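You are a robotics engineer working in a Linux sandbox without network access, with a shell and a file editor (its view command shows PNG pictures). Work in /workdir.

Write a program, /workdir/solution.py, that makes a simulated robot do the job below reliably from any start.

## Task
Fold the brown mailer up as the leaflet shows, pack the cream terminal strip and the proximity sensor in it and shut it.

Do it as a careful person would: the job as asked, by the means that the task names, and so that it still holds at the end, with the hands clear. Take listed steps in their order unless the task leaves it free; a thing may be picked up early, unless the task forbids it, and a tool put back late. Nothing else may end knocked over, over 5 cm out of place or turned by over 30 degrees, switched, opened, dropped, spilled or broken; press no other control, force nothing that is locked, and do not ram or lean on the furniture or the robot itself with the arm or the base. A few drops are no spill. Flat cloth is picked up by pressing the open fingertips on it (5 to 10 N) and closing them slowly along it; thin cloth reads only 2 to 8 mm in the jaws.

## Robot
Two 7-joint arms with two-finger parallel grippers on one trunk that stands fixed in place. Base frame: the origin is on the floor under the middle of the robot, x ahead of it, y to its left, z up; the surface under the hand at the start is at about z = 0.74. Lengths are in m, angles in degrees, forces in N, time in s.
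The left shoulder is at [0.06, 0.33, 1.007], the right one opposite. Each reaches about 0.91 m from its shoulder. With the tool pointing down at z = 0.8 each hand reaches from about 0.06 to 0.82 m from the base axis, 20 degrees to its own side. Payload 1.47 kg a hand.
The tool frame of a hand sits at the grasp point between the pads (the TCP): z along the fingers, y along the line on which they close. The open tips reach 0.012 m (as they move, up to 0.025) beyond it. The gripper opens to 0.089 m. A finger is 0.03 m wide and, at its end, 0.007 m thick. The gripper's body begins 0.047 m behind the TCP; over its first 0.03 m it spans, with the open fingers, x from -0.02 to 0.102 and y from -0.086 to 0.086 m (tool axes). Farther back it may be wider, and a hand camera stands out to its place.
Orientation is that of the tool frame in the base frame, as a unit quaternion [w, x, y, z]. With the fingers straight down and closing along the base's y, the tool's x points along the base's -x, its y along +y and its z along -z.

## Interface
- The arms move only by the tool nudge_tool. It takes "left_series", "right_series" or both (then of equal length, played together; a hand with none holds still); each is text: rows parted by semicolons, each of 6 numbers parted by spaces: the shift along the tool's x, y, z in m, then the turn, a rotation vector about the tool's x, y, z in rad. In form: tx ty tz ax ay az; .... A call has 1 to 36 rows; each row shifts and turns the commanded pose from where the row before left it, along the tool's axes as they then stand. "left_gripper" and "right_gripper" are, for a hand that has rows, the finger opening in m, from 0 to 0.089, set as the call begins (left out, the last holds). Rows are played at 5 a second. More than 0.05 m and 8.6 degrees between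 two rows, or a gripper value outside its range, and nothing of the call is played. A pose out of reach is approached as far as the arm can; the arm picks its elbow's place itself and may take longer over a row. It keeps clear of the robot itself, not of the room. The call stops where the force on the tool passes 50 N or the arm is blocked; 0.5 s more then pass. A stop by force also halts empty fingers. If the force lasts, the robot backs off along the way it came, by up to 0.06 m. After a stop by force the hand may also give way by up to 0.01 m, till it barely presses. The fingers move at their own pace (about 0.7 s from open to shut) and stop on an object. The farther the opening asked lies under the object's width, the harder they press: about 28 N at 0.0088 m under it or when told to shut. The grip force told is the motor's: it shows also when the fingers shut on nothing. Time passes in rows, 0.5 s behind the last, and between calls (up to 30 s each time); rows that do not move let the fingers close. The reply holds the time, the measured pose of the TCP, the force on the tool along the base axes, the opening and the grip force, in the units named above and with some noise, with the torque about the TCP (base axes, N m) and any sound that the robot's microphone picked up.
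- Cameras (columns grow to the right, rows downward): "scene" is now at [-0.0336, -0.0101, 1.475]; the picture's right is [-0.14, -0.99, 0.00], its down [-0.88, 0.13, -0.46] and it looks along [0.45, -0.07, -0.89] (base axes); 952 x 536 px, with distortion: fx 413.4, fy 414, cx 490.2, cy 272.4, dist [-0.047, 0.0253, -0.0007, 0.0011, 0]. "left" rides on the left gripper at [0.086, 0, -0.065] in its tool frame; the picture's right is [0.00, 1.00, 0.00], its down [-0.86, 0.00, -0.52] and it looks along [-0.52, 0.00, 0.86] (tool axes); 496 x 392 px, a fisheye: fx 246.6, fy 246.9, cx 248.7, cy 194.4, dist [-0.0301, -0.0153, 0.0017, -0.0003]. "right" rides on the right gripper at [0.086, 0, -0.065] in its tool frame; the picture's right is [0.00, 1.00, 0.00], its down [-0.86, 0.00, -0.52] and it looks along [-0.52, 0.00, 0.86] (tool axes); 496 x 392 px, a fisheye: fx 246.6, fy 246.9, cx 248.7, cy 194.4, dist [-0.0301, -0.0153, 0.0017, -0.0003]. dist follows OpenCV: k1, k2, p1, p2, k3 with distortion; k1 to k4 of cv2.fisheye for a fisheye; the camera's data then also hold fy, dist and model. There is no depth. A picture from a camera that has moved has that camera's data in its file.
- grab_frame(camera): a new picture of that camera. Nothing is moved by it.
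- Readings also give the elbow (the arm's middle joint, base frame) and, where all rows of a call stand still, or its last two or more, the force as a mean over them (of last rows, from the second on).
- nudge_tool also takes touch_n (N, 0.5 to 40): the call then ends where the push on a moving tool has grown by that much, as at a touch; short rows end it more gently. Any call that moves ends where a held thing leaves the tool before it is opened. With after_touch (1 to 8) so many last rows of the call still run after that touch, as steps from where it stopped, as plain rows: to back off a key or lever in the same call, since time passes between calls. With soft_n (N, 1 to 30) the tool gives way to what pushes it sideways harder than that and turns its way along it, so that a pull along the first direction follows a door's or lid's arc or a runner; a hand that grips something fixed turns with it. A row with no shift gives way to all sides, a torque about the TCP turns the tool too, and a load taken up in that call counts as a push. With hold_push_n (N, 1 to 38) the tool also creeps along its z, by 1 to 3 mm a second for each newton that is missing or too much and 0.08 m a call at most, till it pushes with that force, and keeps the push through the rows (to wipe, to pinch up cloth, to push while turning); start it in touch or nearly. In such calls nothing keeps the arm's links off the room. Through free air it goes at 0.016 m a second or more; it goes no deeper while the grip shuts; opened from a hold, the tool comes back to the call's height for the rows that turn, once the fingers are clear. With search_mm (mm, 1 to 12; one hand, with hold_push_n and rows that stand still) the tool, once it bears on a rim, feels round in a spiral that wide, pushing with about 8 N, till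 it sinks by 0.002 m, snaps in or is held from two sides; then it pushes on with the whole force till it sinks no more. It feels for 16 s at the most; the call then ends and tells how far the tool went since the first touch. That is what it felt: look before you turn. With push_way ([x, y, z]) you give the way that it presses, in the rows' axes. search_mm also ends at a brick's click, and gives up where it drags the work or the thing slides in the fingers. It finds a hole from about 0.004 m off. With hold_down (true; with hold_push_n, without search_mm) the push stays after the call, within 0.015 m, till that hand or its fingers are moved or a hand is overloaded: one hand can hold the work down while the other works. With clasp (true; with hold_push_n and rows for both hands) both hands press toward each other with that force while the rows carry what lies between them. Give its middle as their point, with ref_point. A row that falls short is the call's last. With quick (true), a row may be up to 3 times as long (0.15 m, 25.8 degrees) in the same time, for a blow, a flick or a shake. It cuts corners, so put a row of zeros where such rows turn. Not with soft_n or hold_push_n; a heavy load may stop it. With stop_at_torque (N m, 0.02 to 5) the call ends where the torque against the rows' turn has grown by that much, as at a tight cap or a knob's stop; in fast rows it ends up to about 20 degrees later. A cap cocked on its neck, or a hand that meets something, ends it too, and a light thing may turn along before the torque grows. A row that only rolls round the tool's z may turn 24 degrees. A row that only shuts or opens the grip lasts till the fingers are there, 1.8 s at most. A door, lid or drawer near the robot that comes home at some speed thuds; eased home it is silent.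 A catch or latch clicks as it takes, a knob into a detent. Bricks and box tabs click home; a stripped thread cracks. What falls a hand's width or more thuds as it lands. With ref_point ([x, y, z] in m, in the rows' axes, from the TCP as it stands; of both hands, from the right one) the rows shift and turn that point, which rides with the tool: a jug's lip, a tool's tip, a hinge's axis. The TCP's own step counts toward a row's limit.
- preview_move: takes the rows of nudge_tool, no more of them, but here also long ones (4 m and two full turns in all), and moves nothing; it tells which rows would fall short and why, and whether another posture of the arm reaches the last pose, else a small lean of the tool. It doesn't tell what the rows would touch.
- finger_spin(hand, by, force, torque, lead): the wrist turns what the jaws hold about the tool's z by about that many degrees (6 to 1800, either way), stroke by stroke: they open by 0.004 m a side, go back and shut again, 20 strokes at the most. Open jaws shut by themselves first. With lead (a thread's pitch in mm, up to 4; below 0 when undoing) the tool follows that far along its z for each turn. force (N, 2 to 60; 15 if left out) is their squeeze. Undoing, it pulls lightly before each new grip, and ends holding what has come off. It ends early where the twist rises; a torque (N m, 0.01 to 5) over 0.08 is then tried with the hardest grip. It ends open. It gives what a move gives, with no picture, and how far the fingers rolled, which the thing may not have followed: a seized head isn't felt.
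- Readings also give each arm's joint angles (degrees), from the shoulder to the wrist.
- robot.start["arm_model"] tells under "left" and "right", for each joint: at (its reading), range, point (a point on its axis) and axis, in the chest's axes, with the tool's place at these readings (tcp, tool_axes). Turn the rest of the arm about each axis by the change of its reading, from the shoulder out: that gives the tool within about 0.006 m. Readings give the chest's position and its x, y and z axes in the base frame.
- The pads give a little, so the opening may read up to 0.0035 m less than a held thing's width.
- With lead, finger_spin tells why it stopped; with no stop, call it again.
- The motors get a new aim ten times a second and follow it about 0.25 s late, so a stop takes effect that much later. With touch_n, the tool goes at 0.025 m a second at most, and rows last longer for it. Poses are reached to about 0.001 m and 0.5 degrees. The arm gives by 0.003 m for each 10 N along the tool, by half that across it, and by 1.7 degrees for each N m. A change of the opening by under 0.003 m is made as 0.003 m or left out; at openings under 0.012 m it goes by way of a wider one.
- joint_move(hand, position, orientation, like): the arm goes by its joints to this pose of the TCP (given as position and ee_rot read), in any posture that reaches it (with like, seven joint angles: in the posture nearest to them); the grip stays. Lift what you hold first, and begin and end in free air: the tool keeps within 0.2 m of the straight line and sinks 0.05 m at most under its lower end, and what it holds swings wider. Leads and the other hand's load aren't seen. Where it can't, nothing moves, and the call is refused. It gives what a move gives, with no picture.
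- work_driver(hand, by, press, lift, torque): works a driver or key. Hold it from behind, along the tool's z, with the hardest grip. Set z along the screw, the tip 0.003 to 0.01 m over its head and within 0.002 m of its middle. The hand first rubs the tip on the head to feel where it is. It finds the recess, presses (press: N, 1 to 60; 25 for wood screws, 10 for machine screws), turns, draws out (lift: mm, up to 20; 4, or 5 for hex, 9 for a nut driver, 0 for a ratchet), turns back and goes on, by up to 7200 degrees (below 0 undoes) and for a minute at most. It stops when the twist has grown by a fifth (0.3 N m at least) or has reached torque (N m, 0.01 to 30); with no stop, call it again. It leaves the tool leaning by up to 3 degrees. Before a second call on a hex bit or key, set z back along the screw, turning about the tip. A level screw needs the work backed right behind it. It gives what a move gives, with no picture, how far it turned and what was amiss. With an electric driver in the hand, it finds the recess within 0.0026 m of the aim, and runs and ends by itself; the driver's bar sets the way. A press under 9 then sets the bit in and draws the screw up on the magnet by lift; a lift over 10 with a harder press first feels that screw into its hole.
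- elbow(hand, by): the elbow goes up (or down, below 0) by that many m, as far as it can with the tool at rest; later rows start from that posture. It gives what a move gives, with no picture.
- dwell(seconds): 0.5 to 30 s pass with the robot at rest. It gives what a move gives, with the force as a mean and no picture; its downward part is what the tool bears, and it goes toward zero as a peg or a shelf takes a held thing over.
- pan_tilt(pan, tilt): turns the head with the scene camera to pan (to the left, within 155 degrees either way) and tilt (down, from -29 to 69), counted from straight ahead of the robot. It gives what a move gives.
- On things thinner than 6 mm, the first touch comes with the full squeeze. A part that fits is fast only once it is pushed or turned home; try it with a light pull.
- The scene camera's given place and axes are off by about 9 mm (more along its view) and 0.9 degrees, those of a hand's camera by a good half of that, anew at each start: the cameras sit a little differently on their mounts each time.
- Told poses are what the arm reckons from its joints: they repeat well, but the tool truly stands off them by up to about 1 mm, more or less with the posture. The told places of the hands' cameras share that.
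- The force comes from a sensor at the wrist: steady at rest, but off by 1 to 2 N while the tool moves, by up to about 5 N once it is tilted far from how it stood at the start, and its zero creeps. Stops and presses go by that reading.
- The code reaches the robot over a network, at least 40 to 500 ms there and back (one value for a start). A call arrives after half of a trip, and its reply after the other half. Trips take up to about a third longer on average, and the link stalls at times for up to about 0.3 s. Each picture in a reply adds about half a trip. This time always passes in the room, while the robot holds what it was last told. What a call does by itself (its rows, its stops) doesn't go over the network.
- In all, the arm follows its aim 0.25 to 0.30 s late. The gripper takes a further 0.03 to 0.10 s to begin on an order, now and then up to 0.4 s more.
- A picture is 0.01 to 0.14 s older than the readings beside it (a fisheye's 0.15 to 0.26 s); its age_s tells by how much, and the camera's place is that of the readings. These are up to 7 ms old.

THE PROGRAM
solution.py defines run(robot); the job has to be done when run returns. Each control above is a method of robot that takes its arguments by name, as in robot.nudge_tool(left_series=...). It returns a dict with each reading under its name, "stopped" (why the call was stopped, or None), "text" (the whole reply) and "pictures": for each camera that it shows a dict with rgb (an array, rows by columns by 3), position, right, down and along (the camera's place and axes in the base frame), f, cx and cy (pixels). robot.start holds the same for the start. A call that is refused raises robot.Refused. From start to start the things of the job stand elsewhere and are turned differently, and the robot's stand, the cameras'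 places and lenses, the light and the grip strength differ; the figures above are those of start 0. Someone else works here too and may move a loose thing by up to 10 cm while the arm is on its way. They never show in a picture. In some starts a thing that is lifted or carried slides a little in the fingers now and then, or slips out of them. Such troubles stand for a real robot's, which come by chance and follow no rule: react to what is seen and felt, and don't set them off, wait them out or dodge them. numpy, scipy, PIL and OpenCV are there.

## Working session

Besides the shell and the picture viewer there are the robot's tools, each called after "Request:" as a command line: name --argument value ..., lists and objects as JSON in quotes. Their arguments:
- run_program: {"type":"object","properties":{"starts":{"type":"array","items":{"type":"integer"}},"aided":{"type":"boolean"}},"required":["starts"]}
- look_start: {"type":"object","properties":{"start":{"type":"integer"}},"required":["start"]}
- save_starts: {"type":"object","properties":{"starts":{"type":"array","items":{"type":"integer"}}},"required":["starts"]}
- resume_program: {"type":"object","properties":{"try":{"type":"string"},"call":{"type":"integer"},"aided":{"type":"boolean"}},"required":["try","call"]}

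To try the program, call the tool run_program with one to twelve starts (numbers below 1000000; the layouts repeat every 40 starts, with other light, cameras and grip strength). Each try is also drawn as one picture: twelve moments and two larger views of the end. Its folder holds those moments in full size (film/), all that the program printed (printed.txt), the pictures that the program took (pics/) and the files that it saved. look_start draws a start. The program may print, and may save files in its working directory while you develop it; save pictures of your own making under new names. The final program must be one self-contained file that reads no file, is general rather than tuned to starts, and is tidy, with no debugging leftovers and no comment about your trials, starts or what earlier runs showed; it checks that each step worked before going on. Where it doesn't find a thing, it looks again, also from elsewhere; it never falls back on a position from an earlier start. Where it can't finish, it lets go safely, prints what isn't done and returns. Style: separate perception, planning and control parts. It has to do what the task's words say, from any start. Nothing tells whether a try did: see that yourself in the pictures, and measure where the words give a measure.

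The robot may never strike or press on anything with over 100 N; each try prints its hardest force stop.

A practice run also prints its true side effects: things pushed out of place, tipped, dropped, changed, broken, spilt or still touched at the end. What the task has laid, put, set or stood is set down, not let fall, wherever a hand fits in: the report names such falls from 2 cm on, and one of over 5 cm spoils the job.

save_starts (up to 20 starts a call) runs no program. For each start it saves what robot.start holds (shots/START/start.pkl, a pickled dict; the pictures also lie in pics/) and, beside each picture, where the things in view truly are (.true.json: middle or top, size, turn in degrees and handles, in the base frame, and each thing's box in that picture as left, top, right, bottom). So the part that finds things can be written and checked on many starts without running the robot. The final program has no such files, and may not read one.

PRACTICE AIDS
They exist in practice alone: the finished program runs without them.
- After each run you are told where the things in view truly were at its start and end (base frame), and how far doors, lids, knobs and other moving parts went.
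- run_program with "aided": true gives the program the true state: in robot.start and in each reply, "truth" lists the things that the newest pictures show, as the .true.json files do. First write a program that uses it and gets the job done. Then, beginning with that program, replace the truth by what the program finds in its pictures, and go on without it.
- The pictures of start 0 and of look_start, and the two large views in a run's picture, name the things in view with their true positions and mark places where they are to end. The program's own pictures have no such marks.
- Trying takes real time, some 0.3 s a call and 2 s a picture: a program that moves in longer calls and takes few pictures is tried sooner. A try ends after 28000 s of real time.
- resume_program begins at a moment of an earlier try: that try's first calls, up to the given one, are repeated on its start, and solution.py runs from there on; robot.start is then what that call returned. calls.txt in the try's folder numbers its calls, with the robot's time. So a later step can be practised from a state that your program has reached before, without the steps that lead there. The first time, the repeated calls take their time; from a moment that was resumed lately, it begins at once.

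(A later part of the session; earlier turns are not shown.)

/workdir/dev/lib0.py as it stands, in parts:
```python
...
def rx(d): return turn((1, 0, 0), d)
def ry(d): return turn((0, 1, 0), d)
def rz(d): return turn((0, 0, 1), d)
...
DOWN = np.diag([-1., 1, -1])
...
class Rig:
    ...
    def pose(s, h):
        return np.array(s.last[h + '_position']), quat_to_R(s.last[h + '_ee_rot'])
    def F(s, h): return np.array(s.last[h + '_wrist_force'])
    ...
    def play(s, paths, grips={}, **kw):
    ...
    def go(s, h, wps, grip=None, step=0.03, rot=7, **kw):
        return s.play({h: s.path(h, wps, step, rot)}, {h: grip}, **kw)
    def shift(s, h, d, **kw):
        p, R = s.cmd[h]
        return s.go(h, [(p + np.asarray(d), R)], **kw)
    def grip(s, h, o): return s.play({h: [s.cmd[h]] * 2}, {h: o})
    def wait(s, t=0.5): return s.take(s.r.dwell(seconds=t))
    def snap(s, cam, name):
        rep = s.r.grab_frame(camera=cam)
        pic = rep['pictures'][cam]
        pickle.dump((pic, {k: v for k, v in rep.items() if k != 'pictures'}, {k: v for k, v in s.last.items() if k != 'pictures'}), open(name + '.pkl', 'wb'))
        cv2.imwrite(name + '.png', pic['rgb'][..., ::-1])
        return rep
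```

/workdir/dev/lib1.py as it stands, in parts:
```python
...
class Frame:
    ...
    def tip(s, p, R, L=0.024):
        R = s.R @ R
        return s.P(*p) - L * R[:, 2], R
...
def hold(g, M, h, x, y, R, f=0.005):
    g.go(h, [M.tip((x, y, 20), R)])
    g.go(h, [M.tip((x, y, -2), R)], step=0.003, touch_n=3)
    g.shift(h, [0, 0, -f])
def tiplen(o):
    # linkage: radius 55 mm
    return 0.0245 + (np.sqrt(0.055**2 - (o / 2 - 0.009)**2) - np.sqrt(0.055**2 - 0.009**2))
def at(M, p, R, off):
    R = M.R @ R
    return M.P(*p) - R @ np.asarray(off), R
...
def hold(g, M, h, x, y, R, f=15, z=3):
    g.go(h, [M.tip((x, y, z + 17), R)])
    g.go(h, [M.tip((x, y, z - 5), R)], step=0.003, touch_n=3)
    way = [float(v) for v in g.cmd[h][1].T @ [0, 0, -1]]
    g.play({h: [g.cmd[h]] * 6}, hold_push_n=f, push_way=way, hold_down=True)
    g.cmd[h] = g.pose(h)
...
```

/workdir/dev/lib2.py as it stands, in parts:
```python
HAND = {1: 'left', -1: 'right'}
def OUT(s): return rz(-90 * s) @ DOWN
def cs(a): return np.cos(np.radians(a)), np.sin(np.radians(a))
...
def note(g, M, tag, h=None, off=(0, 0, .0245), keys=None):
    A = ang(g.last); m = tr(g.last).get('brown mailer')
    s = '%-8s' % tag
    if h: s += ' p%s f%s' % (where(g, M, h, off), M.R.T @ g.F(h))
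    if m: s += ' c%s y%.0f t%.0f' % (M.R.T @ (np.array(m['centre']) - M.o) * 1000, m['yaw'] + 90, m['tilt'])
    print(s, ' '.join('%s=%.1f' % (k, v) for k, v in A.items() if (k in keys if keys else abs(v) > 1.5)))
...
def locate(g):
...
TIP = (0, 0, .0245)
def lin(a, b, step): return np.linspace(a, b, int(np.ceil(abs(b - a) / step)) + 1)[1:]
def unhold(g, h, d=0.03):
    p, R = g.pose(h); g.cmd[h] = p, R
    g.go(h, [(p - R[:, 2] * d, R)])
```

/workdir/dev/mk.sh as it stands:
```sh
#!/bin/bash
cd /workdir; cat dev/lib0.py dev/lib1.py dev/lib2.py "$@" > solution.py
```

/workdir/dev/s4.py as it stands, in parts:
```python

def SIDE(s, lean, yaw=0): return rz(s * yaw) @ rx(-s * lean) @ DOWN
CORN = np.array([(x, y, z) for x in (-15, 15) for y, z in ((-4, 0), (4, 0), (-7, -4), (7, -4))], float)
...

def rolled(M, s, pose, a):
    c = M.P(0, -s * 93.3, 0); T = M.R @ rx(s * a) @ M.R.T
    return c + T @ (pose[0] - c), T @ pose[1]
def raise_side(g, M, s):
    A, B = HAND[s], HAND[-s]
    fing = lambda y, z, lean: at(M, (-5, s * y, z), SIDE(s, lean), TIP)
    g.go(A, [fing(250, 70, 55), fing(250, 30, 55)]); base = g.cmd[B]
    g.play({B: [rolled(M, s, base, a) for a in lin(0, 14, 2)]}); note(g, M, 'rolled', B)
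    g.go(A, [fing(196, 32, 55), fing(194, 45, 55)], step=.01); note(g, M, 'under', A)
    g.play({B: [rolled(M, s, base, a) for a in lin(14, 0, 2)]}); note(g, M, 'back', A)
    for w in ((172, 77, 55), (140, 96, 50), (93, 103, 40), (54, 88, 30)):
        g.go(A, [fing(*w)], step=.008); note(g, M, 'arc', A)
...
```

```bash
cd /workdir; for r in 023 024 025; do echo == $r; cut -c1-190 runs/${r}_start6/printed.txt | head -28; done; sed -n '/^def run/,$p' runs/024_start6/solution.py
```

```text
== 023
held     p[  10.1 -124.     7.7] f[-2.7 -0.1 25.7] c[-0.1  1.   1. ] y-4 t0 F=55.5 B=53.6
70 F=81.0 f[-0.9 -0.2] | 90 F=96.2 f[-2.3 -0.4] | 110 F=107.4 f[-3.   0.8] | 120 F=117.7 f[-3.5  1. ] | 130 F=127.8 f[-3.5  0.7] | 110 F=107.4 f[-1.7  0.9] | 90 F=89.1 f[-0.6 -0.5] | 60 F=67
130 F=128.5 f[-2.8  0.9] | w F=128.5 f[-2.7  0.9] | 60 F=66.9 f[-1.7  8.9] | 
130 F=127.7 f[-2.9  1. ] | w F=127.7 f[-1.6  1.7] | 60 F=66.1 f[-1.1  7.7] | 
140 F=136.6 f[-4.3  2.7] | 150 F=141.9 f[-6.6  8.4] | w F=143.2 f[-4.6  6.5] | 70 F=85.4 f[0.3 0.2] | 
160 F=145.4 f[-9.8 19.4] | 170 F=151.1 f[-14.1  28.8] | w F=160.9 f[-3.3 11.5] | 150 F=144.7 f[-0.2  1.5] | 130 F=121.3 f[-0.8  0.3] | 110 F=100.0 f[-0.1  0.2] | 70 F=96.5 f[0.2 0.4] | w F=9
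 t=None ([0.392, -0.052, 0.741], -96.0, 0) F=96 B=54 lfe=-42 rfe=-42 lbe=0 rbe=0 lo=-0 ro=-0 lt=0 rt=0 ri=-0 lid=-0 rw=0
== 024
locate [384.3 -51.5] -3.5 4 F=55.5 B=53.6
held     p[   0.2 -134.3    7.8] f[-2.3  0.3 24.2] c[0.6 0.6 1. ] y-4 t0 F=55.5 B=53.6
front    p[-23.  -17.7  33.3] f[-4.8  0.6  5. ] c[0.6 0.6 1. ] y-4 t0 F=137.9 B=53.6 lfe=-3.3 rfe=-3.9
w        p[-22.4 -17.5  33. ] f[-4.   0.2  4.4] c[0.6 0.6 1. ] y-4 t0 F=138.6 B=53.6 lfe=-5.5 rfe=-5.5
rest     p[-75.2 -16.9 100. ] f[ 0.  -0.2 -0.3] c[0.6 0.6 1. ] y-4 t0 F=82.5 B=53.6
locate [385.2 -51.2] -3.7 5 F=82.5 B=53.6
edge     p[ 30.    0.2 199.5] f[ 0.7  0.2 -0.1] c[-0.2  0.2  1. ] y-4 t0 F=82.5 B=97.4 lid=4.3
mid      p[ 31.9   1.2 118.7] f[0.6 0.2 0.4] c[-0.2  0.2  1. ] y-4 t0 F=82.5 B=102.7 lid=4.5
low      p[50.4  1.2 53.4] f[1.3 0.1 1.1] c[-0.2  0.2  1. ] y-4 t0 F=82.5 B=104.3 lid=1.8
top      p[21.7  1.7 40.2] f[2.6 0.4 4.4] c[-4.2 -0.1  1. ] y-2 t0 F=82.4 B=134.2 lid=-4.9 rw=-46.0
w        p[21.7  1.7 40. ] f[2.6 0.3 4.2] c[-4.2 -0.1  1. ] y-2 t0 F=82.4 B=134.3 lid=-4.9 rw=-45.8
rest     p[83.3 -0.1 80.3] f[ 0.   0.  -0.2] c[-4.2 -0.1  1. ] y-2 t0 F=82.4 B=129.8 lid=2.0 rw=-44.4
== 025
locate [384.3 -51.5] -3.5 4 F=55.5 B=53.6
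held     p[  -0.4 -142.4   10.5] f[-2.9  0.9 25.8] c[-0.4  0.5  2. ] y-4 t0 F=55.5 B=53.6
front    p[-22.8 -17.9  33.2] f[-4.9  1.2  6.1] c[0.6 0.6 1. ] y-4 t0 F=138.4 B=53.6 lfe=-3.8 rfe=-4.3
w        p[-22.3 -17.8  32.9] f[-3.8  0.5  5.2] c[ 0.7 -0.4  1. ] y-4 t0 F=139.2 B=53.6 lfe=-6.4 rfe=-6.4
rest     p[-74.8 -17.3  99.6] f[ 0.2  0.2 -0.3] c[ 0.7 -0.4  2. ] y-4 t0 F=82.8 B=53.6
locate [385.  -51.6] -3.6 5 F=82.8 B=53.6
edge     p[ 30.4   0.1 200.2] f[0.4 0.4 0.2] c[ 0.  -0.4  2. ] y-4 t0 F=82.8 B=97.3 lid=4.3
mid      p[ 32.1  -0.4 119.8] f[ 1.4  0.4 -0.2] c[ 0.  -0.4  2. ] y-4 t0 F=82.8 B=102.5 lid=4.5
low      p[50.4  0.6 54.2] f[1.7 0.2 1.1] c[ 0.  -0.4  1. ] y-4 t0 F=82.8 B=104.0 lid=1.9
top      p[21.   0.8 39.9] f[ 5.3 -0.6  3.6] c[-1.  -0.5  1. ] y-3 t0 F=82.8 B=137.5 lbe=-2.5 rbe=-3.3 lid=1.7
w        p[19.8  0.7 39.1] f[ 3.5 -0.2  3.2] c[-1.  -0.5  1. ] y-3 t0 F=82.8 B=139.1 lbe=-6.7 rbe=-6.7 lid=1.7
rest     p[84.7  0.  80.1] f[ 0.3  0.2 -0.9] c[-1.  -0.5  2. ] y-3 t0 F=82.8 B=80.9
locate [383.1 -52.7] -3.3 4 F=82.7 B=80.7
pinch    p[-59.2  26.8  32.6] f[ 0.2 -0.1  0.3] c[ 1.9 -0.2  2. ] y-3 t0 F=82.6 B=79.6
hold     p[-55.2  25.7  32.5] f[-0.7  0.8  5.3] c[ 1.9 -0.2  2. ] y-3 t0 F=89.9 B=78.6
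   ! right hand out of reach, approached as far as the arm can: row 5 (row 5: the arm would meet the robot's body; short by 0.03 m and 0.0 degrees)
behind   p[ -89.8 -119.    38. ] f[-0.4 -1.   0.4] c[ 1.9 -0.2  2. ] y-3 t0 F=89.9 B=77.2
ear 45   p[ -45.3 -128.5   38.2] f[-2.  -0.9 -0.5] c[2.9 0.9 2. ] y-3 t0 F=89.8 B=76.9 rfe=29.8
ear 90   p[ -22.9 -105.2   37.4] f[-0.6 -1.7 -0.3] c[ 1.9 -0.2  2. ] y-3 t0 F=89.8 B=76.7 rfe=88.5
ear 140  p[-26.2 -70.9  37.6] f[ 0.4 -1.2 -0.4] c[ 1.9 -0.2  2. ] y-3 t0 F=89.8 B=76.5 rfe=143.6
w        p[-26.3 -70.9  37.6] f[ 0.1 -1.2 -0.2] c[ 1.9 -0.2  2. ] y-3 t0 F=89.8 B=76.5 rfe=143.6
rest     p[ -39.  -125.4   37.8] f[-0.3 -0.5  0. ] c[ 1.9 -0.2  2. ] y-3 t0 F=89.9 B=76.5 rfe=85.6
behind   p[  86.3 -123.7   41.7] f[ 3.2 -9.3  9.8] c[0.8 1.8 2. ] y-3 t0 F=90.3 B=72.2 rfe=85.6 rbe=-1.7
ear 45   p[  41.3 -132.2   39. ] f[ 5.4 -5.8  4.1] c[-0.1 -0.3  2. ] y-4 t0 F=90.2 B=112.5 rfe=85.6 rbe=8.6 ro=-2.0 lid=-4.2
ear 90   p[  25.8 -116.3   42.9] f[  9.  -21.8  13. ] c[-2.2  1.6  4. ] y-4 t2 F=91.1 B=127.7 rfe=85.6 rbe=11.0 lo=1.7 ro=-6.7 rt=5.2 lid=-25.8
   ! stopped in row 9 (right hand): the force on the tool passed its limit at 54 N (the readings are from after the stop); the commanded pose is now the measured one
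ear 140  p[ 32.2 -99.   46.9] f[-0.3 -4.   6.6] c[-1.1 16.7  4. ] y-3 t1 F=89.5 B=125.1 rfe=85.6 rbe=9.8 ro=-5.4 rt=3.8 lid=-20.7 rw=4.4
w        p[ 32.6 -99.1  46.6] f[ 1.2 -4.3  5.6] c[-1.1 16.7  4. ] y-3 t1 F=89.5 B=125.1 rfe=85.6 rbe=8.9 ro=-4.8 rt=3.4 lid=-20.8 rw=3.9
def run(robot):
    g = Rig(robot); g.quiet = True
    M = locate(g)
    s = 1; A, B = HAND[s], HAND[-s]
    H = rx(s * 20) @ OUT(-s)
    g.go(B, [M.tip((10, -s * 190, 130), H), M.tip((10, -s * 150, 60), H)])
    hold(g, M, B, 0, -s * 135, H, 25, z=7)
    note(g, M, 'held', B)
    over_front(g, M, s)
    M = locate(g)
    over_back(g, M, s)
    g.snap('scene', 'a')
```

```bash
cd /workdir; cat > dev/e.py <<'E'

def run(robot):
    g = Rig(robot); g.quiet = True
    M = locate(g)
    s = -1; A, B = HAND[s], HAND[-s]
    for i in range(6):
        g.wait(3); note(g, M, 'w %.1f' % (1000 * g.last[A + '_opening']), A)
    g.snap('left', 'l'); g.snap('right', 'r')
    g.shift(A, [0, 0, -.006], step=.002); note(g, M, 'down %.1f' % (1000 * g.last[A + '_opening']), A)
    g.grip(A, 0); g.wait(3); note(g, M, 'w %.1f' % (1000 * g.last[A + '_opening']), A)
    g.grip(A, .03); note(g, M, 'open', A)
    g.shift(A, [0, 0, .1]); note(g, M, 'away', A)
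    g.snap('right', 'b')
    locate(g)
E
dev/mk.sh dev/s1.py dev/s2.py dev/s3.py dev/s4.py dev/e.py
```

```text
(no output)
```

Request:
resume_program --try "runs/028_start6" --call 150 --aided true

```text
start 6: the program ran to its end; ended at 643 s after 16 calls; force stops 0; side effects: spares box front is still touched; picture: runs/030_start6/film.png
truly, at the start (base frame, m): brown mailer middle [0.385, -0.051, 0.741], turned -93.0 degrees; cream terminal strip middle [0.385, 0.306, 0.748], turned -76.0 degrees; brown mailer inside top [0.389, -0.051, 0.743], turned -93.0 degrees; proximity sensor middle [0.378, -0.373, 0.752], turned -107.0 degrees; brown mailer left wall top middle [0.392, 0.109, 0.741], turned to 0.0 degrees (shut 90.0, open 0.0); brown mailer left outer wall middle [0.391, 0.074, 0.741], turned to -0.0 degrees (shut 90.0, open 0.0); brown mailer left inner wall middle [0.394, 0.143, 0.741], turned to 0.0 degrees (shut 90.0, open 0.0); brown mailer left front ear middle [0.304, 0.068, 0.741], turned to -0.0 degrees (shut 90.0, open 0.0); brown mailer left back ear middle [0.477, 0.06, 0.741], turned to 0.0 degrees (shut 90.0, open 0.0); brown mailer right inner wall middle [0.376, -0.245, 0.741], turned to 0.0 degrees (shut 90.0, open 0.0); brown mailer right wall top middle [0.378, -0.211, 0.741], turned to 0.0 degrees (shut 90.0, open 0.0); brown mailer right outer wall middle [0.379, -0.176, 0.741], turned to -0.0 degrees (shut 90.0, open 0.0); brown mailer right back ear middle [0.466, -0.17, 0.741], turned to 0.0 degrees (shut 90.0, open 0.0); brown mailer right front ear middle [0.293, -0.162, 0.741], turned to -0.0 degrees (shut 90.0, open 0.0); brown mailer front wall middle [0.297, -0.047, 0.741], turned to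 0.0 degrees (shut 90.0, open 0.0); brown mailer back wall middle [0.473, -0.055, 0.741], turned to -0.0 degrees (shut 90.0, open 0.0)
truly, at the end (base frame, m): brown mailer middle [0.47, -0.039, 0.742], turned -90.0 degrees; cream terminal strip middle [0.385, 0.306, 0.748], turned -76.0 degrees; brown mailer inside top [0.474, -0.039, 0.744], turned -90.0 degrees; proximity sensor middle [0.378, -0.373, 0.752], turned -107.0 degrees; brown mailer front wall middle [0.413, -0.04, 0.774], turned to 90.1 degrees (shut 90.0, open 0.0); brown mailer right inner wall middle [0.47, -0.144, 0.809], turned to 72.5 degrees (shut 90.0, open 0.0); brown mailer left front ear middle [0.413, 0.075, 0.774], turned to -1.1 degrees (shut 90.0, open 0.0); brown mailer right lid wing middle [0.544, -0.146, 0.858], turned to 1.4 degrees (shut 90.0, open 0.0); brown mailer right wall top middle [0.47, -0.172, 0.794], turned to 35.0 degrees (shut 90.0, open 0.0); brown mailer right back ear middle [0.507, -0.134, 0.775], turned to 79.4 degrees (shut 90.0, open 0.0); brown mailer left outer wall middle [0.47, 0.086, 0.744], turned to 0.7 degrees (shut 90.0, open 0.0); brown mailer right outer wall middle [0.47, -0.153, 0.766], turned to 51.6 degrees (shut 90.0, open 0.0); brown mailer lid middle [0.545, -0.041, 0.859], turned to 0.8 degrees (shut 90.0, open 0.0); brown mailer back wall middle [0.531, -0.04, 0.774], turned to 80.6 degrees (shut 90.0, open 0.0); brown mailer tuck flap middle [0.557, -0.041, 0.941], turned to 0.2 degrees (shut 90.0, open 0.0); brown mailer left back ear middle [0.532, 0.075, 0.773], turned to -1.0 degrees (shut 90.0, open 0.0)
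truly, parts that move: brown mailer left wall top turns from 90 (shut) to 0 (open) degrees: 0 at the start, 0 to 1.3 on the way, 1.3 at the end; brown mailer left outer wall turns from 90 (shut) to 0 (open) degrees: -0 at the start, -0 to 0.7 on the way, 0.7 at the end; brown mailer left inner wall turns from 90 (shut) to 0 (open) degrees: 0 at the start, 0 to 0 on the way, 0 at the end; brown mailer left front ear turns from 90 (shut) to 0 (open) degrees: -0 at the start, -1.1 to -0 on the way, -1.1 at the end; brown mailer left back ear turns from 90 (shut) to 0 (open) degrees: 0 at the start, -1.1 to 0 on the way, -1 at the end; brown mailer right inner wall turns from 90 (shut) to 0 (open) degrees: 0 at the start, 0 to 122.6 on the way, 72.5 at the end; brown mailer right wall top turns from 90 (shut) to 0 (open) degrees: 0 at the start, 0 to 67.2 on the way, 35 at the end; brown mailer right outer wall turns from 90 (shut) to 0 (open) degrees: -0 at the start, -0 to 90.5 on the way, 51.6 at the end
locate [469.6 -42. ] -0.2 5 F=89.8 B=76.6 rfe=89.5 rbe=89.4 ro=89.6 rt=45.6 ri=114.8
w 13.2   p[ -5.4 -86.9  26.6] f[-1.1  1.9  2.7] c[0.4 1.  2. ] y0 t1 F=89.7 B=78.4 rfe=89.8 rbe=89.8 ro=90.3 rt=52.0 ri=121.6
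w 10.0   p[ -5.8 -87.7  25.8] f[-0.4  1.8  0.1] c[0.4 2.  2. ] y0 t1 F=89.8 B=80.0 rfe=90.0 rbe=90.0 ro=90.5 rt=55.4 ri=122.6
w 9.2    p[ -5.7 -87.9  25.7] f[-0.   0.9  0.1] c[0.4 2.  2. ] y0 t1 F=89.9 B=80.8 rfe=89.9 rbe=90.0 ro=90.4 rt=58.9 ri=120.6
w 9.2    p[ -5.7 -87.8  25.7] f[-0.   1.1  0. ] c[0.4 2.  2. ] y0 t1 F=89.9 B=81.1 rfe=89.9 rbe=90.0 ro=90.4 rt=59.5 ri=120.0
w 9.2    p[ -5.7 -87.7  25.7] f[0.3 1.  0. ] c[0.4 2.  2. ] y0 t1 F=89.9 B=81.2 rfe=89.9 rbe=90.0 ro=90.4 rt=59.8 ri=119.8
w 9.2    p[ -5.7 -87.7  25.7] f[-0.5  1.   0.1] c[0.4 2.  2. ] y0 t1 F=90.0 B=81.3 rfe=89.9 rbe=90.0 ro=90.4 rt=60.0 ri=119.6
down 9.2 p[ -5.6 -87.7  25.6] f[-6.6 -0.8 15.2] c[0.4 2.  2. ] y0 t1 F=90.0 B=81.4 rfe=89.9 rbe=90.0 ro=90.4 rt=60.4 ri=119.2
w 9.2    p[ -4.6 -87.4  25.4] f[-4.1 -0.8 13.9] c[0.4 3.  2. ] y0 t1 F=89.9 B=81.6 rfe=89.9 rbe=90.0 ro=90.4 rt=61.1 ri=118.5
open     p[ -3.8 -87.1  25.7] f[-0.1  1.   0.6] c[0.4 3.  2. ] y0 t1 F=89.9 B=81.6 rfe=89.5 rbe=89.4 ro=89.4 rt=54.7 ri=109.9
away     p[ -5.6 -87.2 120.6] f[ 0.1 -0.2 -0.1] c[0.4 3.  2. ] y0 t1 F=90.1 B=80.6 rfe=88.1 rbe=79.4 ro=51.7 rt=35.0 ri=72.5
locate [469.8 -39.2] 0.0 5 F=90.1 B=80.6 rbe=79.4 ro=51.6 rt=35.0 ri=72.5
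```

```bash
cd /workdir; python3 -c "
import cv2,numpy as np
ims=[cv2.imread('runs/030_start6/%s.png'%n) for n in 'lrb']
im=np.hstack([cv2.resize((255*(i/255.)**.65).astype(np.uint8),None,fx=1.35,fy=1.35,interpolation=cv2.INTER_CUBIC) for i in ims]);cv2.imwrite('v/a.png',im)"
```

```text
(no output)
```

View /workdir/v/a.png

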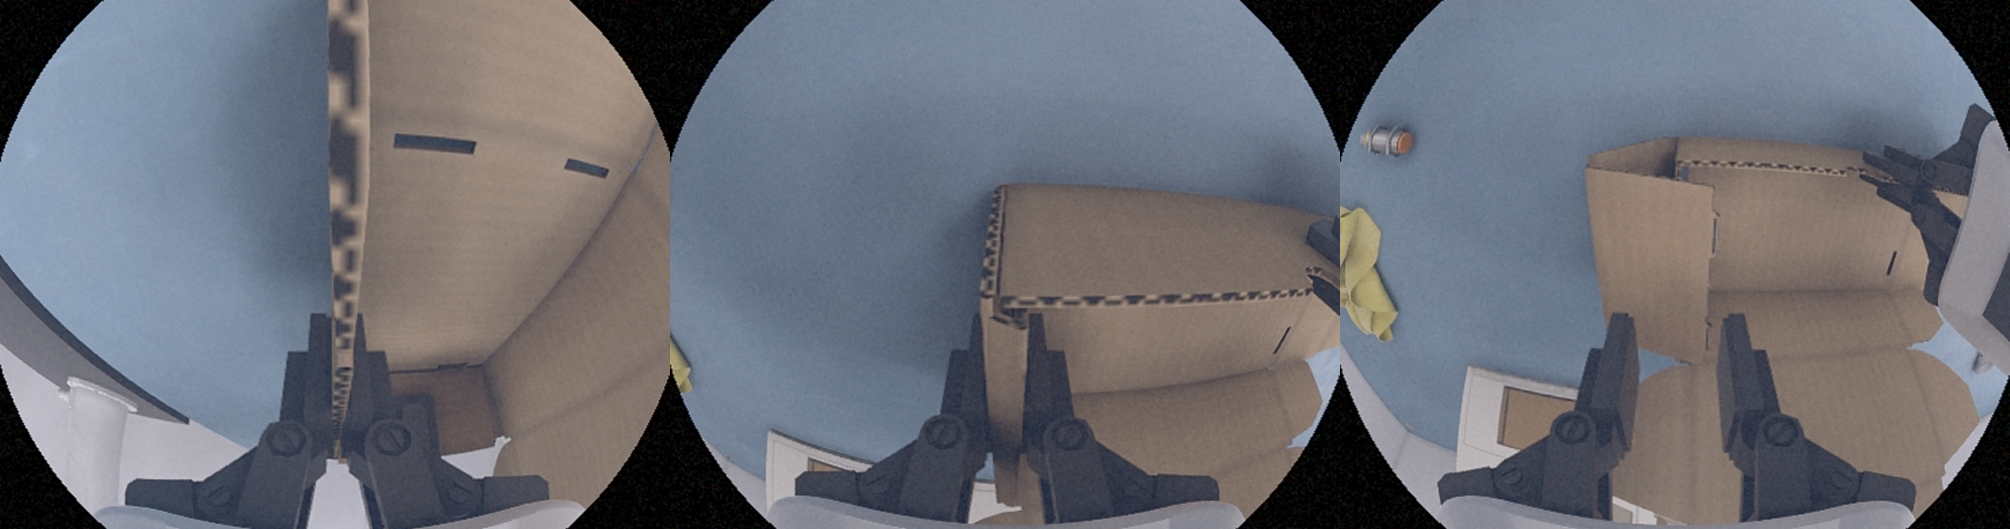

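```bash
cd /workdir; cat > dev/e.py <<'E'

def run(robot):
    g = Rig(robot); g.quiet = True
    M = locate(g)
    s = -1; A, B = HAND[s], HAND[-s]
    def P(x, z, ph): return at(M, (x, s * 89.8, z), ry(-ph) @ DOWN, TIP)
    g.go(A, [P(-5, 28, 0)], grip=.013); note(g, M, 'o %.1f' % (1000 * g.last[A + '_opening']), A)
    g.go(A, [P(26, 32, 35)], step=.006, rot=4); note(g, M, 'pitched', A)
    for z in (26, 23, 20, 18, 16, 14, 12):
        g.go(A, [P(26, z, 35)], step=.002); note(g, M, 'z %d' % z, A)
        if g.F(A)[2] > 20: break
    for i in range(3):
        g.wait(3); note(g, M, 'w %.1f' % (1000 * g.last[A + '_opening']), A)
    g.snap('left', 'l'); g.snap('right', 'r')
    g.grip(A, 0.005); g.wait(3); note(g, M, 'w %.1f' % (1000 * g.last[A + '_opening']), A)
    g.grip(A, .03); note(g, M, 'open', A)
    g.shift(A, [0, 0, .1]); note(g, M, 'away', A)
    g.snap('right', 'b')
    locate(g)
E
dev/mk.sh dev/s1.py dev/s2.py dev/s3.py dev/s4.py dev/e.py
```

```text
(no output)
```

Request:
resume_program --try "runs/030_start6" --call 154 --aided true

```text
start 6: the program ran to its end; ended at 648 s after 19 calls; force stops 0; side effects: spares box front is still touched; picture: runs/031_start6/film.png
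truly, at the start (base frame, m): brown mailer middle [0.385, -0.051, 0.741], turned -93.0 degrees; cream terminal strip middle [0.385, 0.306, 0.748], turned -76.0 degrees; brown mailer inside top [0.389, -0.051, 0.743], turned -93.0 degrees; proximity sensor middle [0.378, -0.373, 0.752], turned -107.0 degrees; brown mailer left wall top middle [0.392, 0.109, 0.741], turned to 0.0 degrees (shut 90.0, open 0.0); brown mailer left outer wall middle [0.391, 0.074, 0.741], turned to -0.0 degrees (shut 90.0, open 0.0); brown mailer left inner wall middle [0.394, 0.143, 0.741], turned to 0.0 degrees (shut 90.0, open 0.0); brown mailer left front ear middle [0.304, 0.068, 0.741], turned to -0.0 degrees (shut 90.0, open 0.0); brown mailer left back ear middle [0.477, 0.06, 0.741], turned to 0.0 degrees (shut 90.0, open 0.0); brown mailer right inner wall middle [0.376, -0.245, 0.741], turned to 0.0 degrees (shut 90.0, open 0.0); brown mailer right wall top middle [0.378, -0.211, 0.741], turned to 0.0 degrees (shut 90.0, open 0.0); brown mailer right outer wall middle [0.379, -0.176, 0.741], turned to -0.0 degrees (shut 90.0, open 0.0); brown mailer right back ear middle [0.466, -0.17, 0.741], turned to 0.0 degrees (shut 90.0, open 0.0); brown mailer right front ear middle [0.293, -0.162, 0.741], turned to -0.0 degrees (shut 90.0, open 0.0); brown mailer front wall middle [0.297, -0.047, 0.741], turned to 0.0 degrees (shut 90.0, open 0.0); brown mailer back wall middle [0.473, -0.055, 0.741], turned to -0.0 degrees (shut 90.0, open 0.0)
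truly, at the end (base frame, m): brown mailer middle [0.47, -0.039, 0.742], turned -90.0 degrees; cream terminal strip middle [0.385, 0.306, 0.748], turned -76.0 degrees; brown mailer inside top [0.474, -0.039, 0.744], turned -90.0 degrees; proximity sensor middle [0.378, -0.373, 0.752], turned -107.0 degrees; brown mailer front wall middle [0.413, -0.04, 0.774], turned to 90.0 degrees (shut 90.0, open 0.0); brown mailer right lid wing middle [0.54, -0.146, 0.859], turned to 1.4 degrees (shut 90.0, open 0.0); brown mailer right wall top middle [0.47, -0.13, 0.806], turned to 69.2 degrees (shut 90.0, open 0.0); brown mailer left front ear middle [0.413, 0.075, 0.774], turned to -1.1 degrees (shut 90.0, open 0.0); brown mailer right inner wall middle [0.47, -0.126, 0.776], turned to 109.7 degrees (shut 90.0, open 0.0); brown mailer right outer wall middle [0.47, -0.133, 0.773], turned to 89.9 degrees (shut 90.0, open 0.0); brown mailer right back ear middle [0.505, -0.13, 0.775], turned to 89.5 degrees (shut 90.0, open 0.0); brown mailer lid middle [0.541, -0.041, 0.86], turned to 0.8 degrees (shut 90.0, open 0.0); brown mailer right front ear middle [0.438, -0.13, 0.772], turned to 89.5 degrees (shut 90.0, open 0.0); brown mailer left outer wall middle [0.47, 0.086, 0.744], turned to 0.7 degrees (shut 90.0, open 0.0); brown mailer back wall middle [0.53, -0.04, 0.774], turned to 82.6 degrees (shut 90.0, open 0.0); brown mailer tuck flap middle [0.55, -0.042, 0.942], turned to 0.2 degrees (shut 90.0, open 0.0)
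truly, parts that move: brown mailer left wall top turns from 90 (shut) to 0 (open) degrees: 0 at the start, 0 to 1.3 on the way, 1.3 at the end; brown mailer left outer wall turns from 90 (shut) to 0 (open) degrees: -0 at the start, -0 to 0.7 on the way, 0.7 at the end; brown mailer left inner wall turns from 90 (shut) to 0 (open) degrees: 0 at the start, 0 to 0 on the way, 0 at the end; brown mailer left front ear turns from 90 (shut) to 0 (open) degrees: -0 at the start, -1.1 to -0 on the way, -1.1 at the end; brown mailer left back ear turns from 90 (shut) to 0 (open) degrees: 0 at the start, -1.1 to 0 on the way, -1 at the end; brown mailer right inner wall turns from 90 (shut) to 0 (open) degrees: 0 at the start, 0 to 122.6 on the way, 109.7 at the end; brown mailer right wall top turns from 90 (shut) to 0 (open) degrees: 0 at the start, 0 to 71.7 on the way, 69.2 at the end; brown mailer right outer wall turns from 90 (shut) to 0 (open) degrees: -0 at the start, -0 to 90.5 on the way, 89.9 at the end
locate [469.8 -40. ] 0.0 5 F=89.9 B=80.9 rfe=89.9 rbe=90.0 ro=90.4 rt=59.0 ri=120.5
o 12.7   p[ -5.3 -89.3  28. ] f[-0.4  1.9  0.3] c[0.2 0.  2. ] y0 t1 F=90.0 B=81.0 rfe=89.8 rbe=89.8 ro=90.3 rt=56.3 ri=119.3
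pitched  p[ 25.9 -89.3  32.4] f[-2.4  2.3  1.5] c[0.2 0.  2. ] y0 t1 F=89.8 B=81.2 rfe=90.0 rbe=89.9 ro=90.4 rt=55.5 ri=120.5
z 26     p[ 25.7 -89.6  27.6] f[-2.2  2.1  3.3] c[0.2 0.  2. ] y0 t1 F=89.8 B=81.2 rfe=90.0 rbe=89.9 ro=90.4 rt=56.6 ri=120.3
z 23     p[ 25.6 -89.3  26.5] f[-3.4  1.7 10.5] c[0.2 0.  2. ] y0 t1 F=89.8 B=81.4 rfe=89.8 rbe=89.8 ro=90.3 rt=58.7 ri=118.5
z 20     p[ 25.5 -89.5  25.6] f[-4.2  2.1 15.3] c[0.2 0.  2. ] y0 t1 F=89.8 B=81.6 rfe=89.6 rbe=89.6 ro=90.0 rt=63.7 ri=113.6
z 18     p[ 25.5 -89.4  25.2] f[-4.9  1.8 18.5] c[0.2 0.  2. ] y0 t1 F=89.8 B=81.9 rfe=89.6 rbe=89.5 ro=89.9 rt=65.6 ri=111.7
z 16     p[ 25.4 -88.9  24.6] f[-5.9  2.6 23. ] c[0.2 0.  2. ] y0 t1 F=89.8 B=82.1 rfe=89.6 rbe=89.5 ro=89.9 rt=68.8 ri=108.5
w 12.7   p[ 25.7 -89.   24.4] f[-5.2  2.4 22.3] c[0.2 0.  2. ] y0 t1 F=89.8 B=82.5 rfe=89.5 rbe=89.5 ro=89.8 rt=69.7 ri=107.6
w 12.7   p[ 25.8 -89.   24.5] f[-4.6  2.3 22.2] c[1.2 0.  2. ] y0 t1 F=89.8 B=82.5 rfe=89.5 rbe=89.5 ro=89.8 rt=69.7 ri=107.6
w 12.7   p[ 25.9 -89.   24.5] f[-4.1  2.3 22.1] c[1.2 0.  2. ] y0 t1 F=89.8 B=82.5 rfe=89.5 rbe=89.5 ro=89.8 rt=69.7 ri=107.6
w 9.2    p[ 26.  -89.3  24.3] f[-3.2  2.6 19.5] c[0.2 1.  2. ] y0 t1 F=89.8 B=82.7 rfe=89.5 rbe=89.5 ro=89.9 rt=71.7 ri=108.4
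open     p[ 24.9 -89.9  24.5] f[-1.1  0.4  1.6] c[0.2 1.  2. ] y0 t1 F=90.0 B=82.7 rfe=89.5 rbe=89.5 ro=89.9 rt=70.2 ri=108.8
away     p[ 25.4 -90.  116.1] f[-1.6  0.4  0.2] c[0.2 1.  2. ] y0 t1 F=90.0 B=82.6 rfe=89.5 rbe=89.5 ro=89.9 rt=69.3 ri=109.7
locate [469.8 -39.2] 0.0 5 F=90.0 B=82.6 rfe=89.5 rbe=89.5 ro=89.9 rt=69.2 ri=109.7
```

```bash
cd /workdir; python3 - <<'E'
s=open('dev/s4.py').read()
s=s[:s.index('def raise_side')]
s=s.replace("def SIDE(s, lean, yaw=0): return rz(s * yaw) @ rx(-s * lean) @ DOWN","def SIDE(s, lean, yaw=0, pitch=0): return rz(s * yaw) @ rx(-s * lean) @ ry(-pitch) @ DOWN")
s+='''
def pinch_tuck(g, M, s, b):
    A = HAND[s]
    def pin(be, r, y=40):
        c, sn = cs(be); return at(M, (56.5 + r * c, s * y, 1.5 + r * sn), ry(90 - be) @ rx(-s * 20) @ OUT(s), TIP)
    g.go(A, [at(M, (-40, s * 40, 270), rx(-s * 20) @ OUT(s), TIP), pin(b, 265)], grip=0.07)
    g.go(A, [pin(b, 200)], step=.015)
    g.grip(A, 0); note(g, M, 'pinch', A)
    g.play({A: [pin(a, 200) for a in lin(b, 90, 2)]}); note(g, M, 'upright', A)
    g.shift(A, [0, 0, -.0015]); note(g, M, 'press', A)
def raise_side(g, M, s):
    A, B = HAND[s], HAND[-s]
    fing = lambda y, z, lean: at(M, (-5, s * y, z), SIDE(s, lean, 0, 10), TIP)
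    g.go(A, [fing(250, 70, 55), fing(250, 30, 55)], grip=0); base = g.cmd[B]
    g.play({B: [rolled(M, s, base, a) for a in lin(0, 14, 2)]}); note(g, M, 'rolled', B)
    g.go(A, [fing(196, 32, 55), fing(194, 45, 55)], step=.01); note(g, M, 'under', A)
    g.play({B: [rolled(M, s, base, a) for a in lin(14, 0, 2)]}); note(g, M, 'back', B)
    for w in ((172, 77, 55), (140, 96, 50), (93, 103, 40), (54, 88, 30), (46, 70, 25)):
        g.go(A, [fing(*w)], step=.008); note(g, M, 'arc', A)
def roll_in(g, M, s):
    A = HAND[s]
    def jaw(y, z, lean, o): return at(M, (-5, s * y, z), SIDE(s, lean, 0, 10), [0, -s * o / 2, tiplen(o)])
    g.wait(10); note(g, M, 'w', A)
    for o, y, z, lean in ((.03, 46, 74, 22), (.06, 44, 72, 20)):
        g.go(A, [jaw(y, z, lean, o)], grip=o, step=.005); note(g, M, 'open', A)
    for o, y, z, lean in ((.06, 41, 52, 18), (.05, 48, 40, 12), (.035, 61, 28, 6), (.02, 76, 25, 0), (.004, 88, 25, 0)):
        g.go(A, [jaw(y, z, lean, o)], grip=o, step=.004); note(g, M, 'roll %.0f' % (1000 * g.last[A + '_opening']), A)
    g.wait(3); note(g, M, 'w %.1f' % (1000 * g.last[A + '_opening']), A)
'''
open('dev/s4.py','w').write(s)
E
cat > dev/e.py <<'E'

def run(robot):
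    g = Rig(robot); g.quiet = True
    M = locate(g)
    s = -1; A, B = HAND[s], HAND[-s]
    H = SIDE(s, 30)
    g.go(A, [M.tip((0, s * 190, 90), H)], grip=0)
    hold(g, M, A, 0, s * 135, H, 12, z=5); note(g, M, 'held', A)
    g.grip(B, .03); g.shift(B, [0, 0, .06]); note(g, M, 'free', B)
    pinch_tuck(g, M, -s, 76)
    unhold(g, A)
    raise_side(g, M, s)
    roll_in(g, M, s)
    g.grip(A, .03); note(g, M, 'open', A)
    g.grip(B, .05); note(g, M, 'open', B); g.wait(5)
    locate(g)
E
dev/mk.sh dev/s1.py dev/s2.py dev/s3.py dev/s4.py dev/e.py
```

```text
(no output)
```

Request:
resume_program --try "runs/028_start6" --call 133 --aided true

```text
start 6: the program ran to its end; ended at 652 s after 36 calls; force stops 0; side effects: spares box right inner is still touched; picture: runs/032_start6/film.png
truly, at the start (base frame, m): brown mailer middle [0.385, -0.051, 0.741], turned -93.0 degrees; cream terminal strip middle [0.385, 0.306, 0.748], turned -76.0 degrees; brown mailer inside top [0.389, -0.051, 0.743], turned -93.0 degrees; proximity sensor middle [0.378, -0.373, 0.752], turned -107.0 degrees; brown mailer left wall top middle [0.392, 0.109, 0.741], turned to 0.0 degrees (shut 90.0, open 0.0); brown mailer left outer wall middle [0.391, 0.074, 0.741], turned to -0.0 degrees (shut 90.0, open 0.0); brown mailer left inner wall middle [0.394, 0.143, 0.741], turned to 0.0 degrees (shut 90.0, open 0.0); brown mailer left front ear middle [0.304, 0.068, 0.741], turned to -0.0 degrees (shut 90.0, open 0.0); brown mailer left back ear middle [0.477, 0.06, 0.741], turned to 0.0 degrees (shut 90.0, open 0.0); brown mailer right inner wall middle [0.376, -0.245, 0.741], turned to 0.0 degrees (shut 90.0, open 0.0); brown mailer right wall top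 middle [0.378, -0.211, 0.741], turned to 0.0 degrees (shut 90.0, open 0.0); brown mailer right outer wall middle [0.379, -0.176, 0.741], turned to -0.0 degrees (shut 90.0, open 0.0); brown mailer right back ear middle [0.466, -0.17, 0.741], turned to 0.0 degrees (shut 90.0, open 0.0); brown mailer right front ear middle [0.293, -0.162, 0.741], turned to -0.0 degrees (shut 90.0, open 0.0); brown mailer front wall middle [0.297, -0.047, 0.741], turned to 0.0 degrees (shut 90.0, open 0.0); brown mailer back wall middle [0.473, -0.055, 0.741], turned to -0.0 degrees (shut 90.0, open 0.0)
truly, at the end (base frame, m): brown mailer middle [0.466, -0.075, 0.741], turned -89.0 degrees; cream terminal strip middle [0.385, 0.306, 0.748], turned -76.0 degrees; brown mailer inside top [0.47, -0.075, 0.743], turned -89.0 degrees; brown mailer right inner wall middle [0.468, -0.147, 0.783], turned to 85.3 degrees (shut 90.0, open 0.0); brown mailer right wall top middle [0.468, -0.168, 0.806], turned to 61.1 degrees (shut 90.0, open 0.0); brown mailer right outer wall middle [0.468, -0.17, 0.773], turned to 87.3 degrees (shut 90.0, open 0.0); brown mailer right front ear middle [0.433, -0.166, 0.774], turned to 89.0 degrees (shut 90.0, open 0.0); brown mailer right back ear middle [0.503, -0.164, 0.774], turned to 89.0 degrees (shut 90.0, open 0.0); brown mailer front wall middle [0.406, -0.076, 0.773], turned to 83.6 degrees (shut 90.0, open 0.0); brown mailer back wall middle [0.526, -0.073, 0.773], turned to 83.5 degrees (shut 90.0, open 0.0); brown mailer tuck flap middle [0.543, -0.073, 0.941], turned to 0.9 degrees (shut 90.0, open 0.0); brown mailer lid middle [0.535, -0.073, 0.859], turned to 0.8 degrees (shut 90.0, open 0.0); brown mailer left lid wing middle [0.532, 0.032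, 0.859], turned to 0.1 degrees (shut 90.0, open 0.0); brown mailer right lid wing middle [0.537, -0.178, 0.859], turned to 1.4 degrees (shut 90.0, open 0.0); brown mailer left front ear middle [0.403, 0.038, 0.771], turned to -1.0 degrees (shut 90.0, open 0.0); brown mailer left back ear middle [0.523, 0.042, 0.771], turned to -1.0 degrees (shut 90.0, open 0.0)
truly, parts that move: brown mailer left wall top turns from 90 (shut) to 0 (open) degrees: 0 at the start, 0 to 0 on the way, -0 at the end; brown mailer left outer wall turns from 90 (shut) to 0 (open) degrees: -0 at the start, -0 to 0.4 on the way, 0.4 at the end; brown mailer left inner wall turns from 90 (shut) to 0 (open) degrees: 0 at the start, 0 to 0 on the way, 0 at the end; brown mailer left front ear turns from 90 (shut) to 0 (open) degrees: -0 at the start, -1.1 to -0 on the way, -1 at the end; brown mailer left back ear turns from 90 (shut) to 0 (open) degrees: 0 at the start, -1.1 to 0 on the way, -1 at the end; brown mailer right inner wall turns from 90 (shut) to 0 (open) degrees: 0 at the start, 0 to 119.4 on the way, 85.3 at the end; brown mailer right wall top turns from 90 (shut) to 0 (open) degrees: 0 at the start, 0 to 92 on the way, 61.1 at the end; brown mailer right outer wall turns from 90 (shut) to 0 (open) degrees: -0 at the start, -0 to 90.4 on the way, 87.3 at the end
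6  40.  203.7] f[0.3 3.4 7.2] c[-4.3  4.8  4. ] y0 t1 F=82.9 B=87.8 rfe=88.0 rbe=78.0 ro=21.2 rt=8.4 ri=7.5 tuck=1.6
arc      p[  -6.8 -172.3   71.5] f[-1.3 -1.4 -0.5] c[-4.3  3.8  3. ] y1 t1 F=82.9 B=86.1 rfe=88.0 rbe=81.3 ro=41.3 rt=8.1 ri=7.2 lid=2.5 tuck=1.6
arc      p[  -6.1 -140.6   90.4] f[-1.1 -1.4  0.1] c[-4.3  3.8  3. ] y0 t1 F=82.9 B=86.2 rfe=88.0 rbe=85.3 ro=60.8 rt=7.5 ri=6.7 lid=2.5
arc      p[ -6.7 -94.4  97.4] f[-1.1 -1.2 -0.4] c[-4.3  3.8  3. ] y0 t1 F=82.9 B=86.3 rfe=89.4 rbe=89.5 ro=89.5 rt=4.9 ri=4.2 lid=2.5
arc      p[ -6.3 -55.3  82.2] f[-0.8 -2.2  1.8] c[-4.3  3.8  3. ] y0 t1 F=82.9 B=86.4 rfe=90.1 rbe=90.0 ro=90.4 rt=62.3 ri=10.8 lid=2.7
arc      p[ -5.6 -46.8  64.7] f[-0.5 -1.3  2.8] c[-4.3  3.8  3. ] y0 t1 F=83.1 B=86.5 rfe=90.0 rbe=90.0 ro=90.4 rt=82.9 ri=18.1 lid=2.6
w        p[ -6.1 -47.1  64.4] f[-0.8 -1.   1.9] c[-4.3  2.8  3. ] y0 t1 F=84.0 B=86.5 rfe=90.0 rbe=89.9 ro=90.4 rt=87.4 ri=13.9 lid=2.5
open     p[ -6.1 -60.7  63.4] f[-0.7  1.3  2.9] c[-5.3 -2.2  1. ] y1 t0 F=84.5 B=86.6 rfe=89.0 rbe=89.1 ro=87.0 rt=92.0 ri=13.3 lid=2.4
open     p[ -4.5 -69.4  55.9] f[-0.5  5.1  7.7] c[-5.3 -1.2  1. ] y1 t0 F=84.3 B=86.5 rfe=86.9 rbe=87.5 ro=75.0 rt=89.2 ri=14.7 lid=2.3
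roll 65  p[ -3.3 -66.5  40.6] f[ 0.   3.6 11.3] c[-5.3 -1.2  1. ] y1 t0 F=84.8 B=86.8 rfe=87.3 rbe=87.8 ro=76.5 rt=67.9 ri=46.7 lid=2.2
roll 57  p[ -3.9 -67.   33.8] f[ 0.1  7.3 12.7] c[-5.3 -3.2  1. ] y1 t0 F=85.1 B=87.1 rfe=88.0 rbe=88.4 ro=80.6 rt=35.4 ri=90.0 lid=2.3
roll 54  p[ -3.6 -69.3  30.3] f[-0.9 11.7 20.9] c[-5.3 -4.2  1. ] y1 t0 F=85.2 B=87.2 rfe=88.6 rbe=88.8 ro=84.0 rt=13.5 ri=116.0 lid=2.5
roll 52  p[ -3.6 -74.4  27. ] f[ 0.6 17.  13.1] c[-5.3 -7.2  2. ] y1 t0 F=85.5 B=87.3 rfe=88.8 rbe=89.0 ro=85.6 rt=14.4 ri=119.4 lid=2.5
roll 52  p[ -4.  -76.6  26.6] f[ 0.7 21.  13.9] c[ -6.3 -10.2   2. ] y1 t0 F=85.5 B=87.3 rfe=88.8 rbe=89.0 ro=85.5 rt=18.5 ri=116.0 lid=2.5
w 52.0   p[ -3.9 -76.5  26.2] f[ 0.7 21.3 13. ] c[ -6.3 -10.2   2. ] y1 t0 F=85.6 B=87.4 rfe=88.8 rbe=88.9 ro=85.2 rt=25.1 ri=110.0 lid=2.4
open     p[ -2.9 -69.   31. ] f[-1.2  6.9  4.2] c[-5.3 -8.2  3. ] y2 t1 F=85.6 B=87.4 rfe=88.6 rbe=88.8 ro=84.1 rt=34.7 ri=98.1 tuck=1.8
   ! stopped in row 2 (right hand): the held thing left the tool; the commanded pose is now the measured one
open     p[ 54.8  34.9 201.2] f[ 0.5  0.6 -0.2] c[ -3.3 -19.2   2. ] y1 t0 F=83.6 B=83.6 rfe=89.1 rbe=89.1 ro=87.6 rt=65.1 ri=83.8
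locate [465.9 -74.7] 1.4 4 F=83.6 B=83.5 rfe=89.0 rbe=89.0 ro=87.3 rt=61.1 ri=85.3
```

```bash
cd /workdir; head -12 runs/032_start6/printed.txt | cut -c1-200
```

```text
locate [469.3 -39.8] 0.1 4 F=89.8 B=77.7 rfe=88.0 rbe=77.9
held     p[   0.2 -135.     4.7] f[-1.2  0.5 10.7] c[-0.3  0.8  2. ] y0 t0 F=89.9 B=77.2 rfe=88.0 rbe=77.9
free     p[-56.6  26.6  92.9] f[-0.1  0.1  0.2] c[-0.3  0.8  1. ] y0 t0 F=83.0 B=77.2 rfe=88.0 rbe=77.9
pinch    p[104.2  40.1 195.9] f[ 0.3  0.1 -0.4] c[-0.3  0.8  2. ] y0 t0 F=83.0 B=75.8 rfe=88.0 rbe=77.9
upright  p[ 56.1  39.6 202. ] f[0.3 0.5 0.1] c[-0.3  0.8  2. ] y0 t0 F=83.0 B=89.7 rfe=88.0 rbe=77.9
press    p[ 56.7  40.3 201.6] f[0.6 1.1 1.2] c[-0.3  0.8  2. ] y0 t0 F=83.0 B=89.6 rfe=88.0 rbe=77.9
rolled   p[ 58.3  84.7 218. ] f[ 0.3 -5.1 19. ] c[-1.3  4.8 31. ] y0 t12 B=88.4 rfe=88.0 rbe=77.9
under    p[  -6.7 -195.    39.2] f[-1.6 -0.3 -0.4] c[-1.3  4.8 31. ] y0 t12 F=82.9 B=88.4 rfe=88.0 rbe=77.9
back     p[ 58.6  40.  203.7] f[0.3 3.4 7.2] c[-4.3  4.8  4. ] y0 t1 F=82.9 B=87.8 rfe=88.0 rbe=78.0 ro=21.2 rt=8.4 ri=7.5 tuck=1.6
arc      p[  -6.8 -172.3   71.5] f[-1.3 -1.4 -0.5] c[-4.3  3.8  3. ] y1 t1 F=82.9 B=86.1 rfe=88.0 rbe=81.3 ro=41.3 rt=8.1 ri=7.2 lid=2.5 tuck=1.6
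arc      p[  -6.1 -140.6   90.4] f[-1.1 -1.4  0.1] c[-4.3  3.8  3. ] y0 t1 F=82.9 B=86.2 rfe=88.0 rbe=85.3 ro=60.8 rt=7.5 ri=6.7 lid=2.5
arc      p[ -6.7 -94.4  97.4] f[-1.1 -1.2 -0.4] c[-4.3  3.8  3. ] y0 t1 F=82.9 B=86.3 rfe=89.4 rbe=89.5 ro=89.5 rt=4.9 ri=4.2 lid=2.5
```

```bash
cd /workdir; cat >> dev/lib2.py <<'E'
def sync(g, h): g.cmd[h] = g.pose(h)
def unhold(g, h, d=0.03):
    sync(g, h); p, R = g.cmd[h]
    g.go(h, [(p - R[:, 2] * d, R)] ); sync(g, h)
E
python3 - <<'E'
s=open('dev/s4.py').read()
s=s[:s.index('def rolled')]
s+='''
def rolled(M, s, pose, a, y=140):
    c = M.P(0, -s * y, 3); T = M.R @ rx(s * a) @ M.R.T
    return c + T @ (pose[0] - c), T @ pose[1]
def pinch_tuck(g, M, s, b):
    A = HAND[s]
    def pin(be, r, y=40):
        c, sn = cs(be); return at(M, (56.5 + r * c, s * y, 1.5 + r * sn), ry(90 - be) @ rx(-s * 20) @ OUT(s), TIP)
    g.go(A, [at(M, (-40, s * 40, 270), rx(-s * 20) @ OUT(s), TIP), pin(b, 265)], grip=0.07)
    g.go(A, [pin(b, 200)], step=.015)
    g.grip(A, 0); note(g, M, 'pinch', A)
    g.play({A: [pin(a, 200) for a in lin(b, 91, 2)]})
    g.shift(A, [0, 0, -.002]); note(g, M, 'press', A)
def raise_side(g, M, s, piv=140, roll=9):
    A, B = HAND[s], HAND[-s]
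    fing = lambda y, z, lean: at(M, (-5, s * y, z), SIDE(s, lean, 0, 10), TIP)
    g.go(A, [fing(250, 70, 55), fing(250, 30, 55)], grip=0); base = g.cmd[B]
    g.play({B: [rolled(M, s, base, a, piv) for a in lin(0, roll, 1.5)]}); note(g, M, 'rolled', B)
    g.go(A, [fing(196, 32, 55), fing(194, 45, 55)], step=.01)
    g.play({B: [rolled(M, s, base, a, piv) for a in lin(roll, 0, 1.5)]}); note(g, M, 'back', B)
    g.go(A, [fing(172, 77, 55), fing(140, 98, 50)], step=.008); note(g, M, 'arc', A)
def roll_in(g, M, s):
    A = HAND[s]
    def jaw(y, z, lean, o): return at(M, (-5, s * y, z), SIDE(s, lean, 0, 10), [0, -s * o / 2, tiplen(o)])
    o = .06
    g.go(A, [jaw(142, 98, 50, o)], grip=o, step=.006)
    g.go(A, [jaw(97, 110, 42, o), jaw(68, 104, 34, o), jaw(50, 88, 27, o), jaw(42, 68, 20, o)], step=.006); note(g, M, 'flat', A)
    g.wait(10); note(g, M, 'w', A)
    for o, y, z, lean in ((.06, 41, 52, 18), (.05, 48, 40, 12), (.035, 61, 28, 6), (.02, 76, 25, 0), (.004, 88, 25, 0)):
        g.go(A, [jaw(y, z, lean, o)], grip=o, step=.004); note(g, M, 'roll %.0f' % (1000 * g.last[A + '_opening']), A)
    g.wait(3); note(g, M, 'w %.1f' % (1000 * g.last[A + '_opening']), A)
'''
open('dev/s4.py','w').write(s)
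E
dev/mk.sh dev/s1.py dev/s2.py dev/s3.py dev/s4.py dev/e.py
```

```text
(no output)
```

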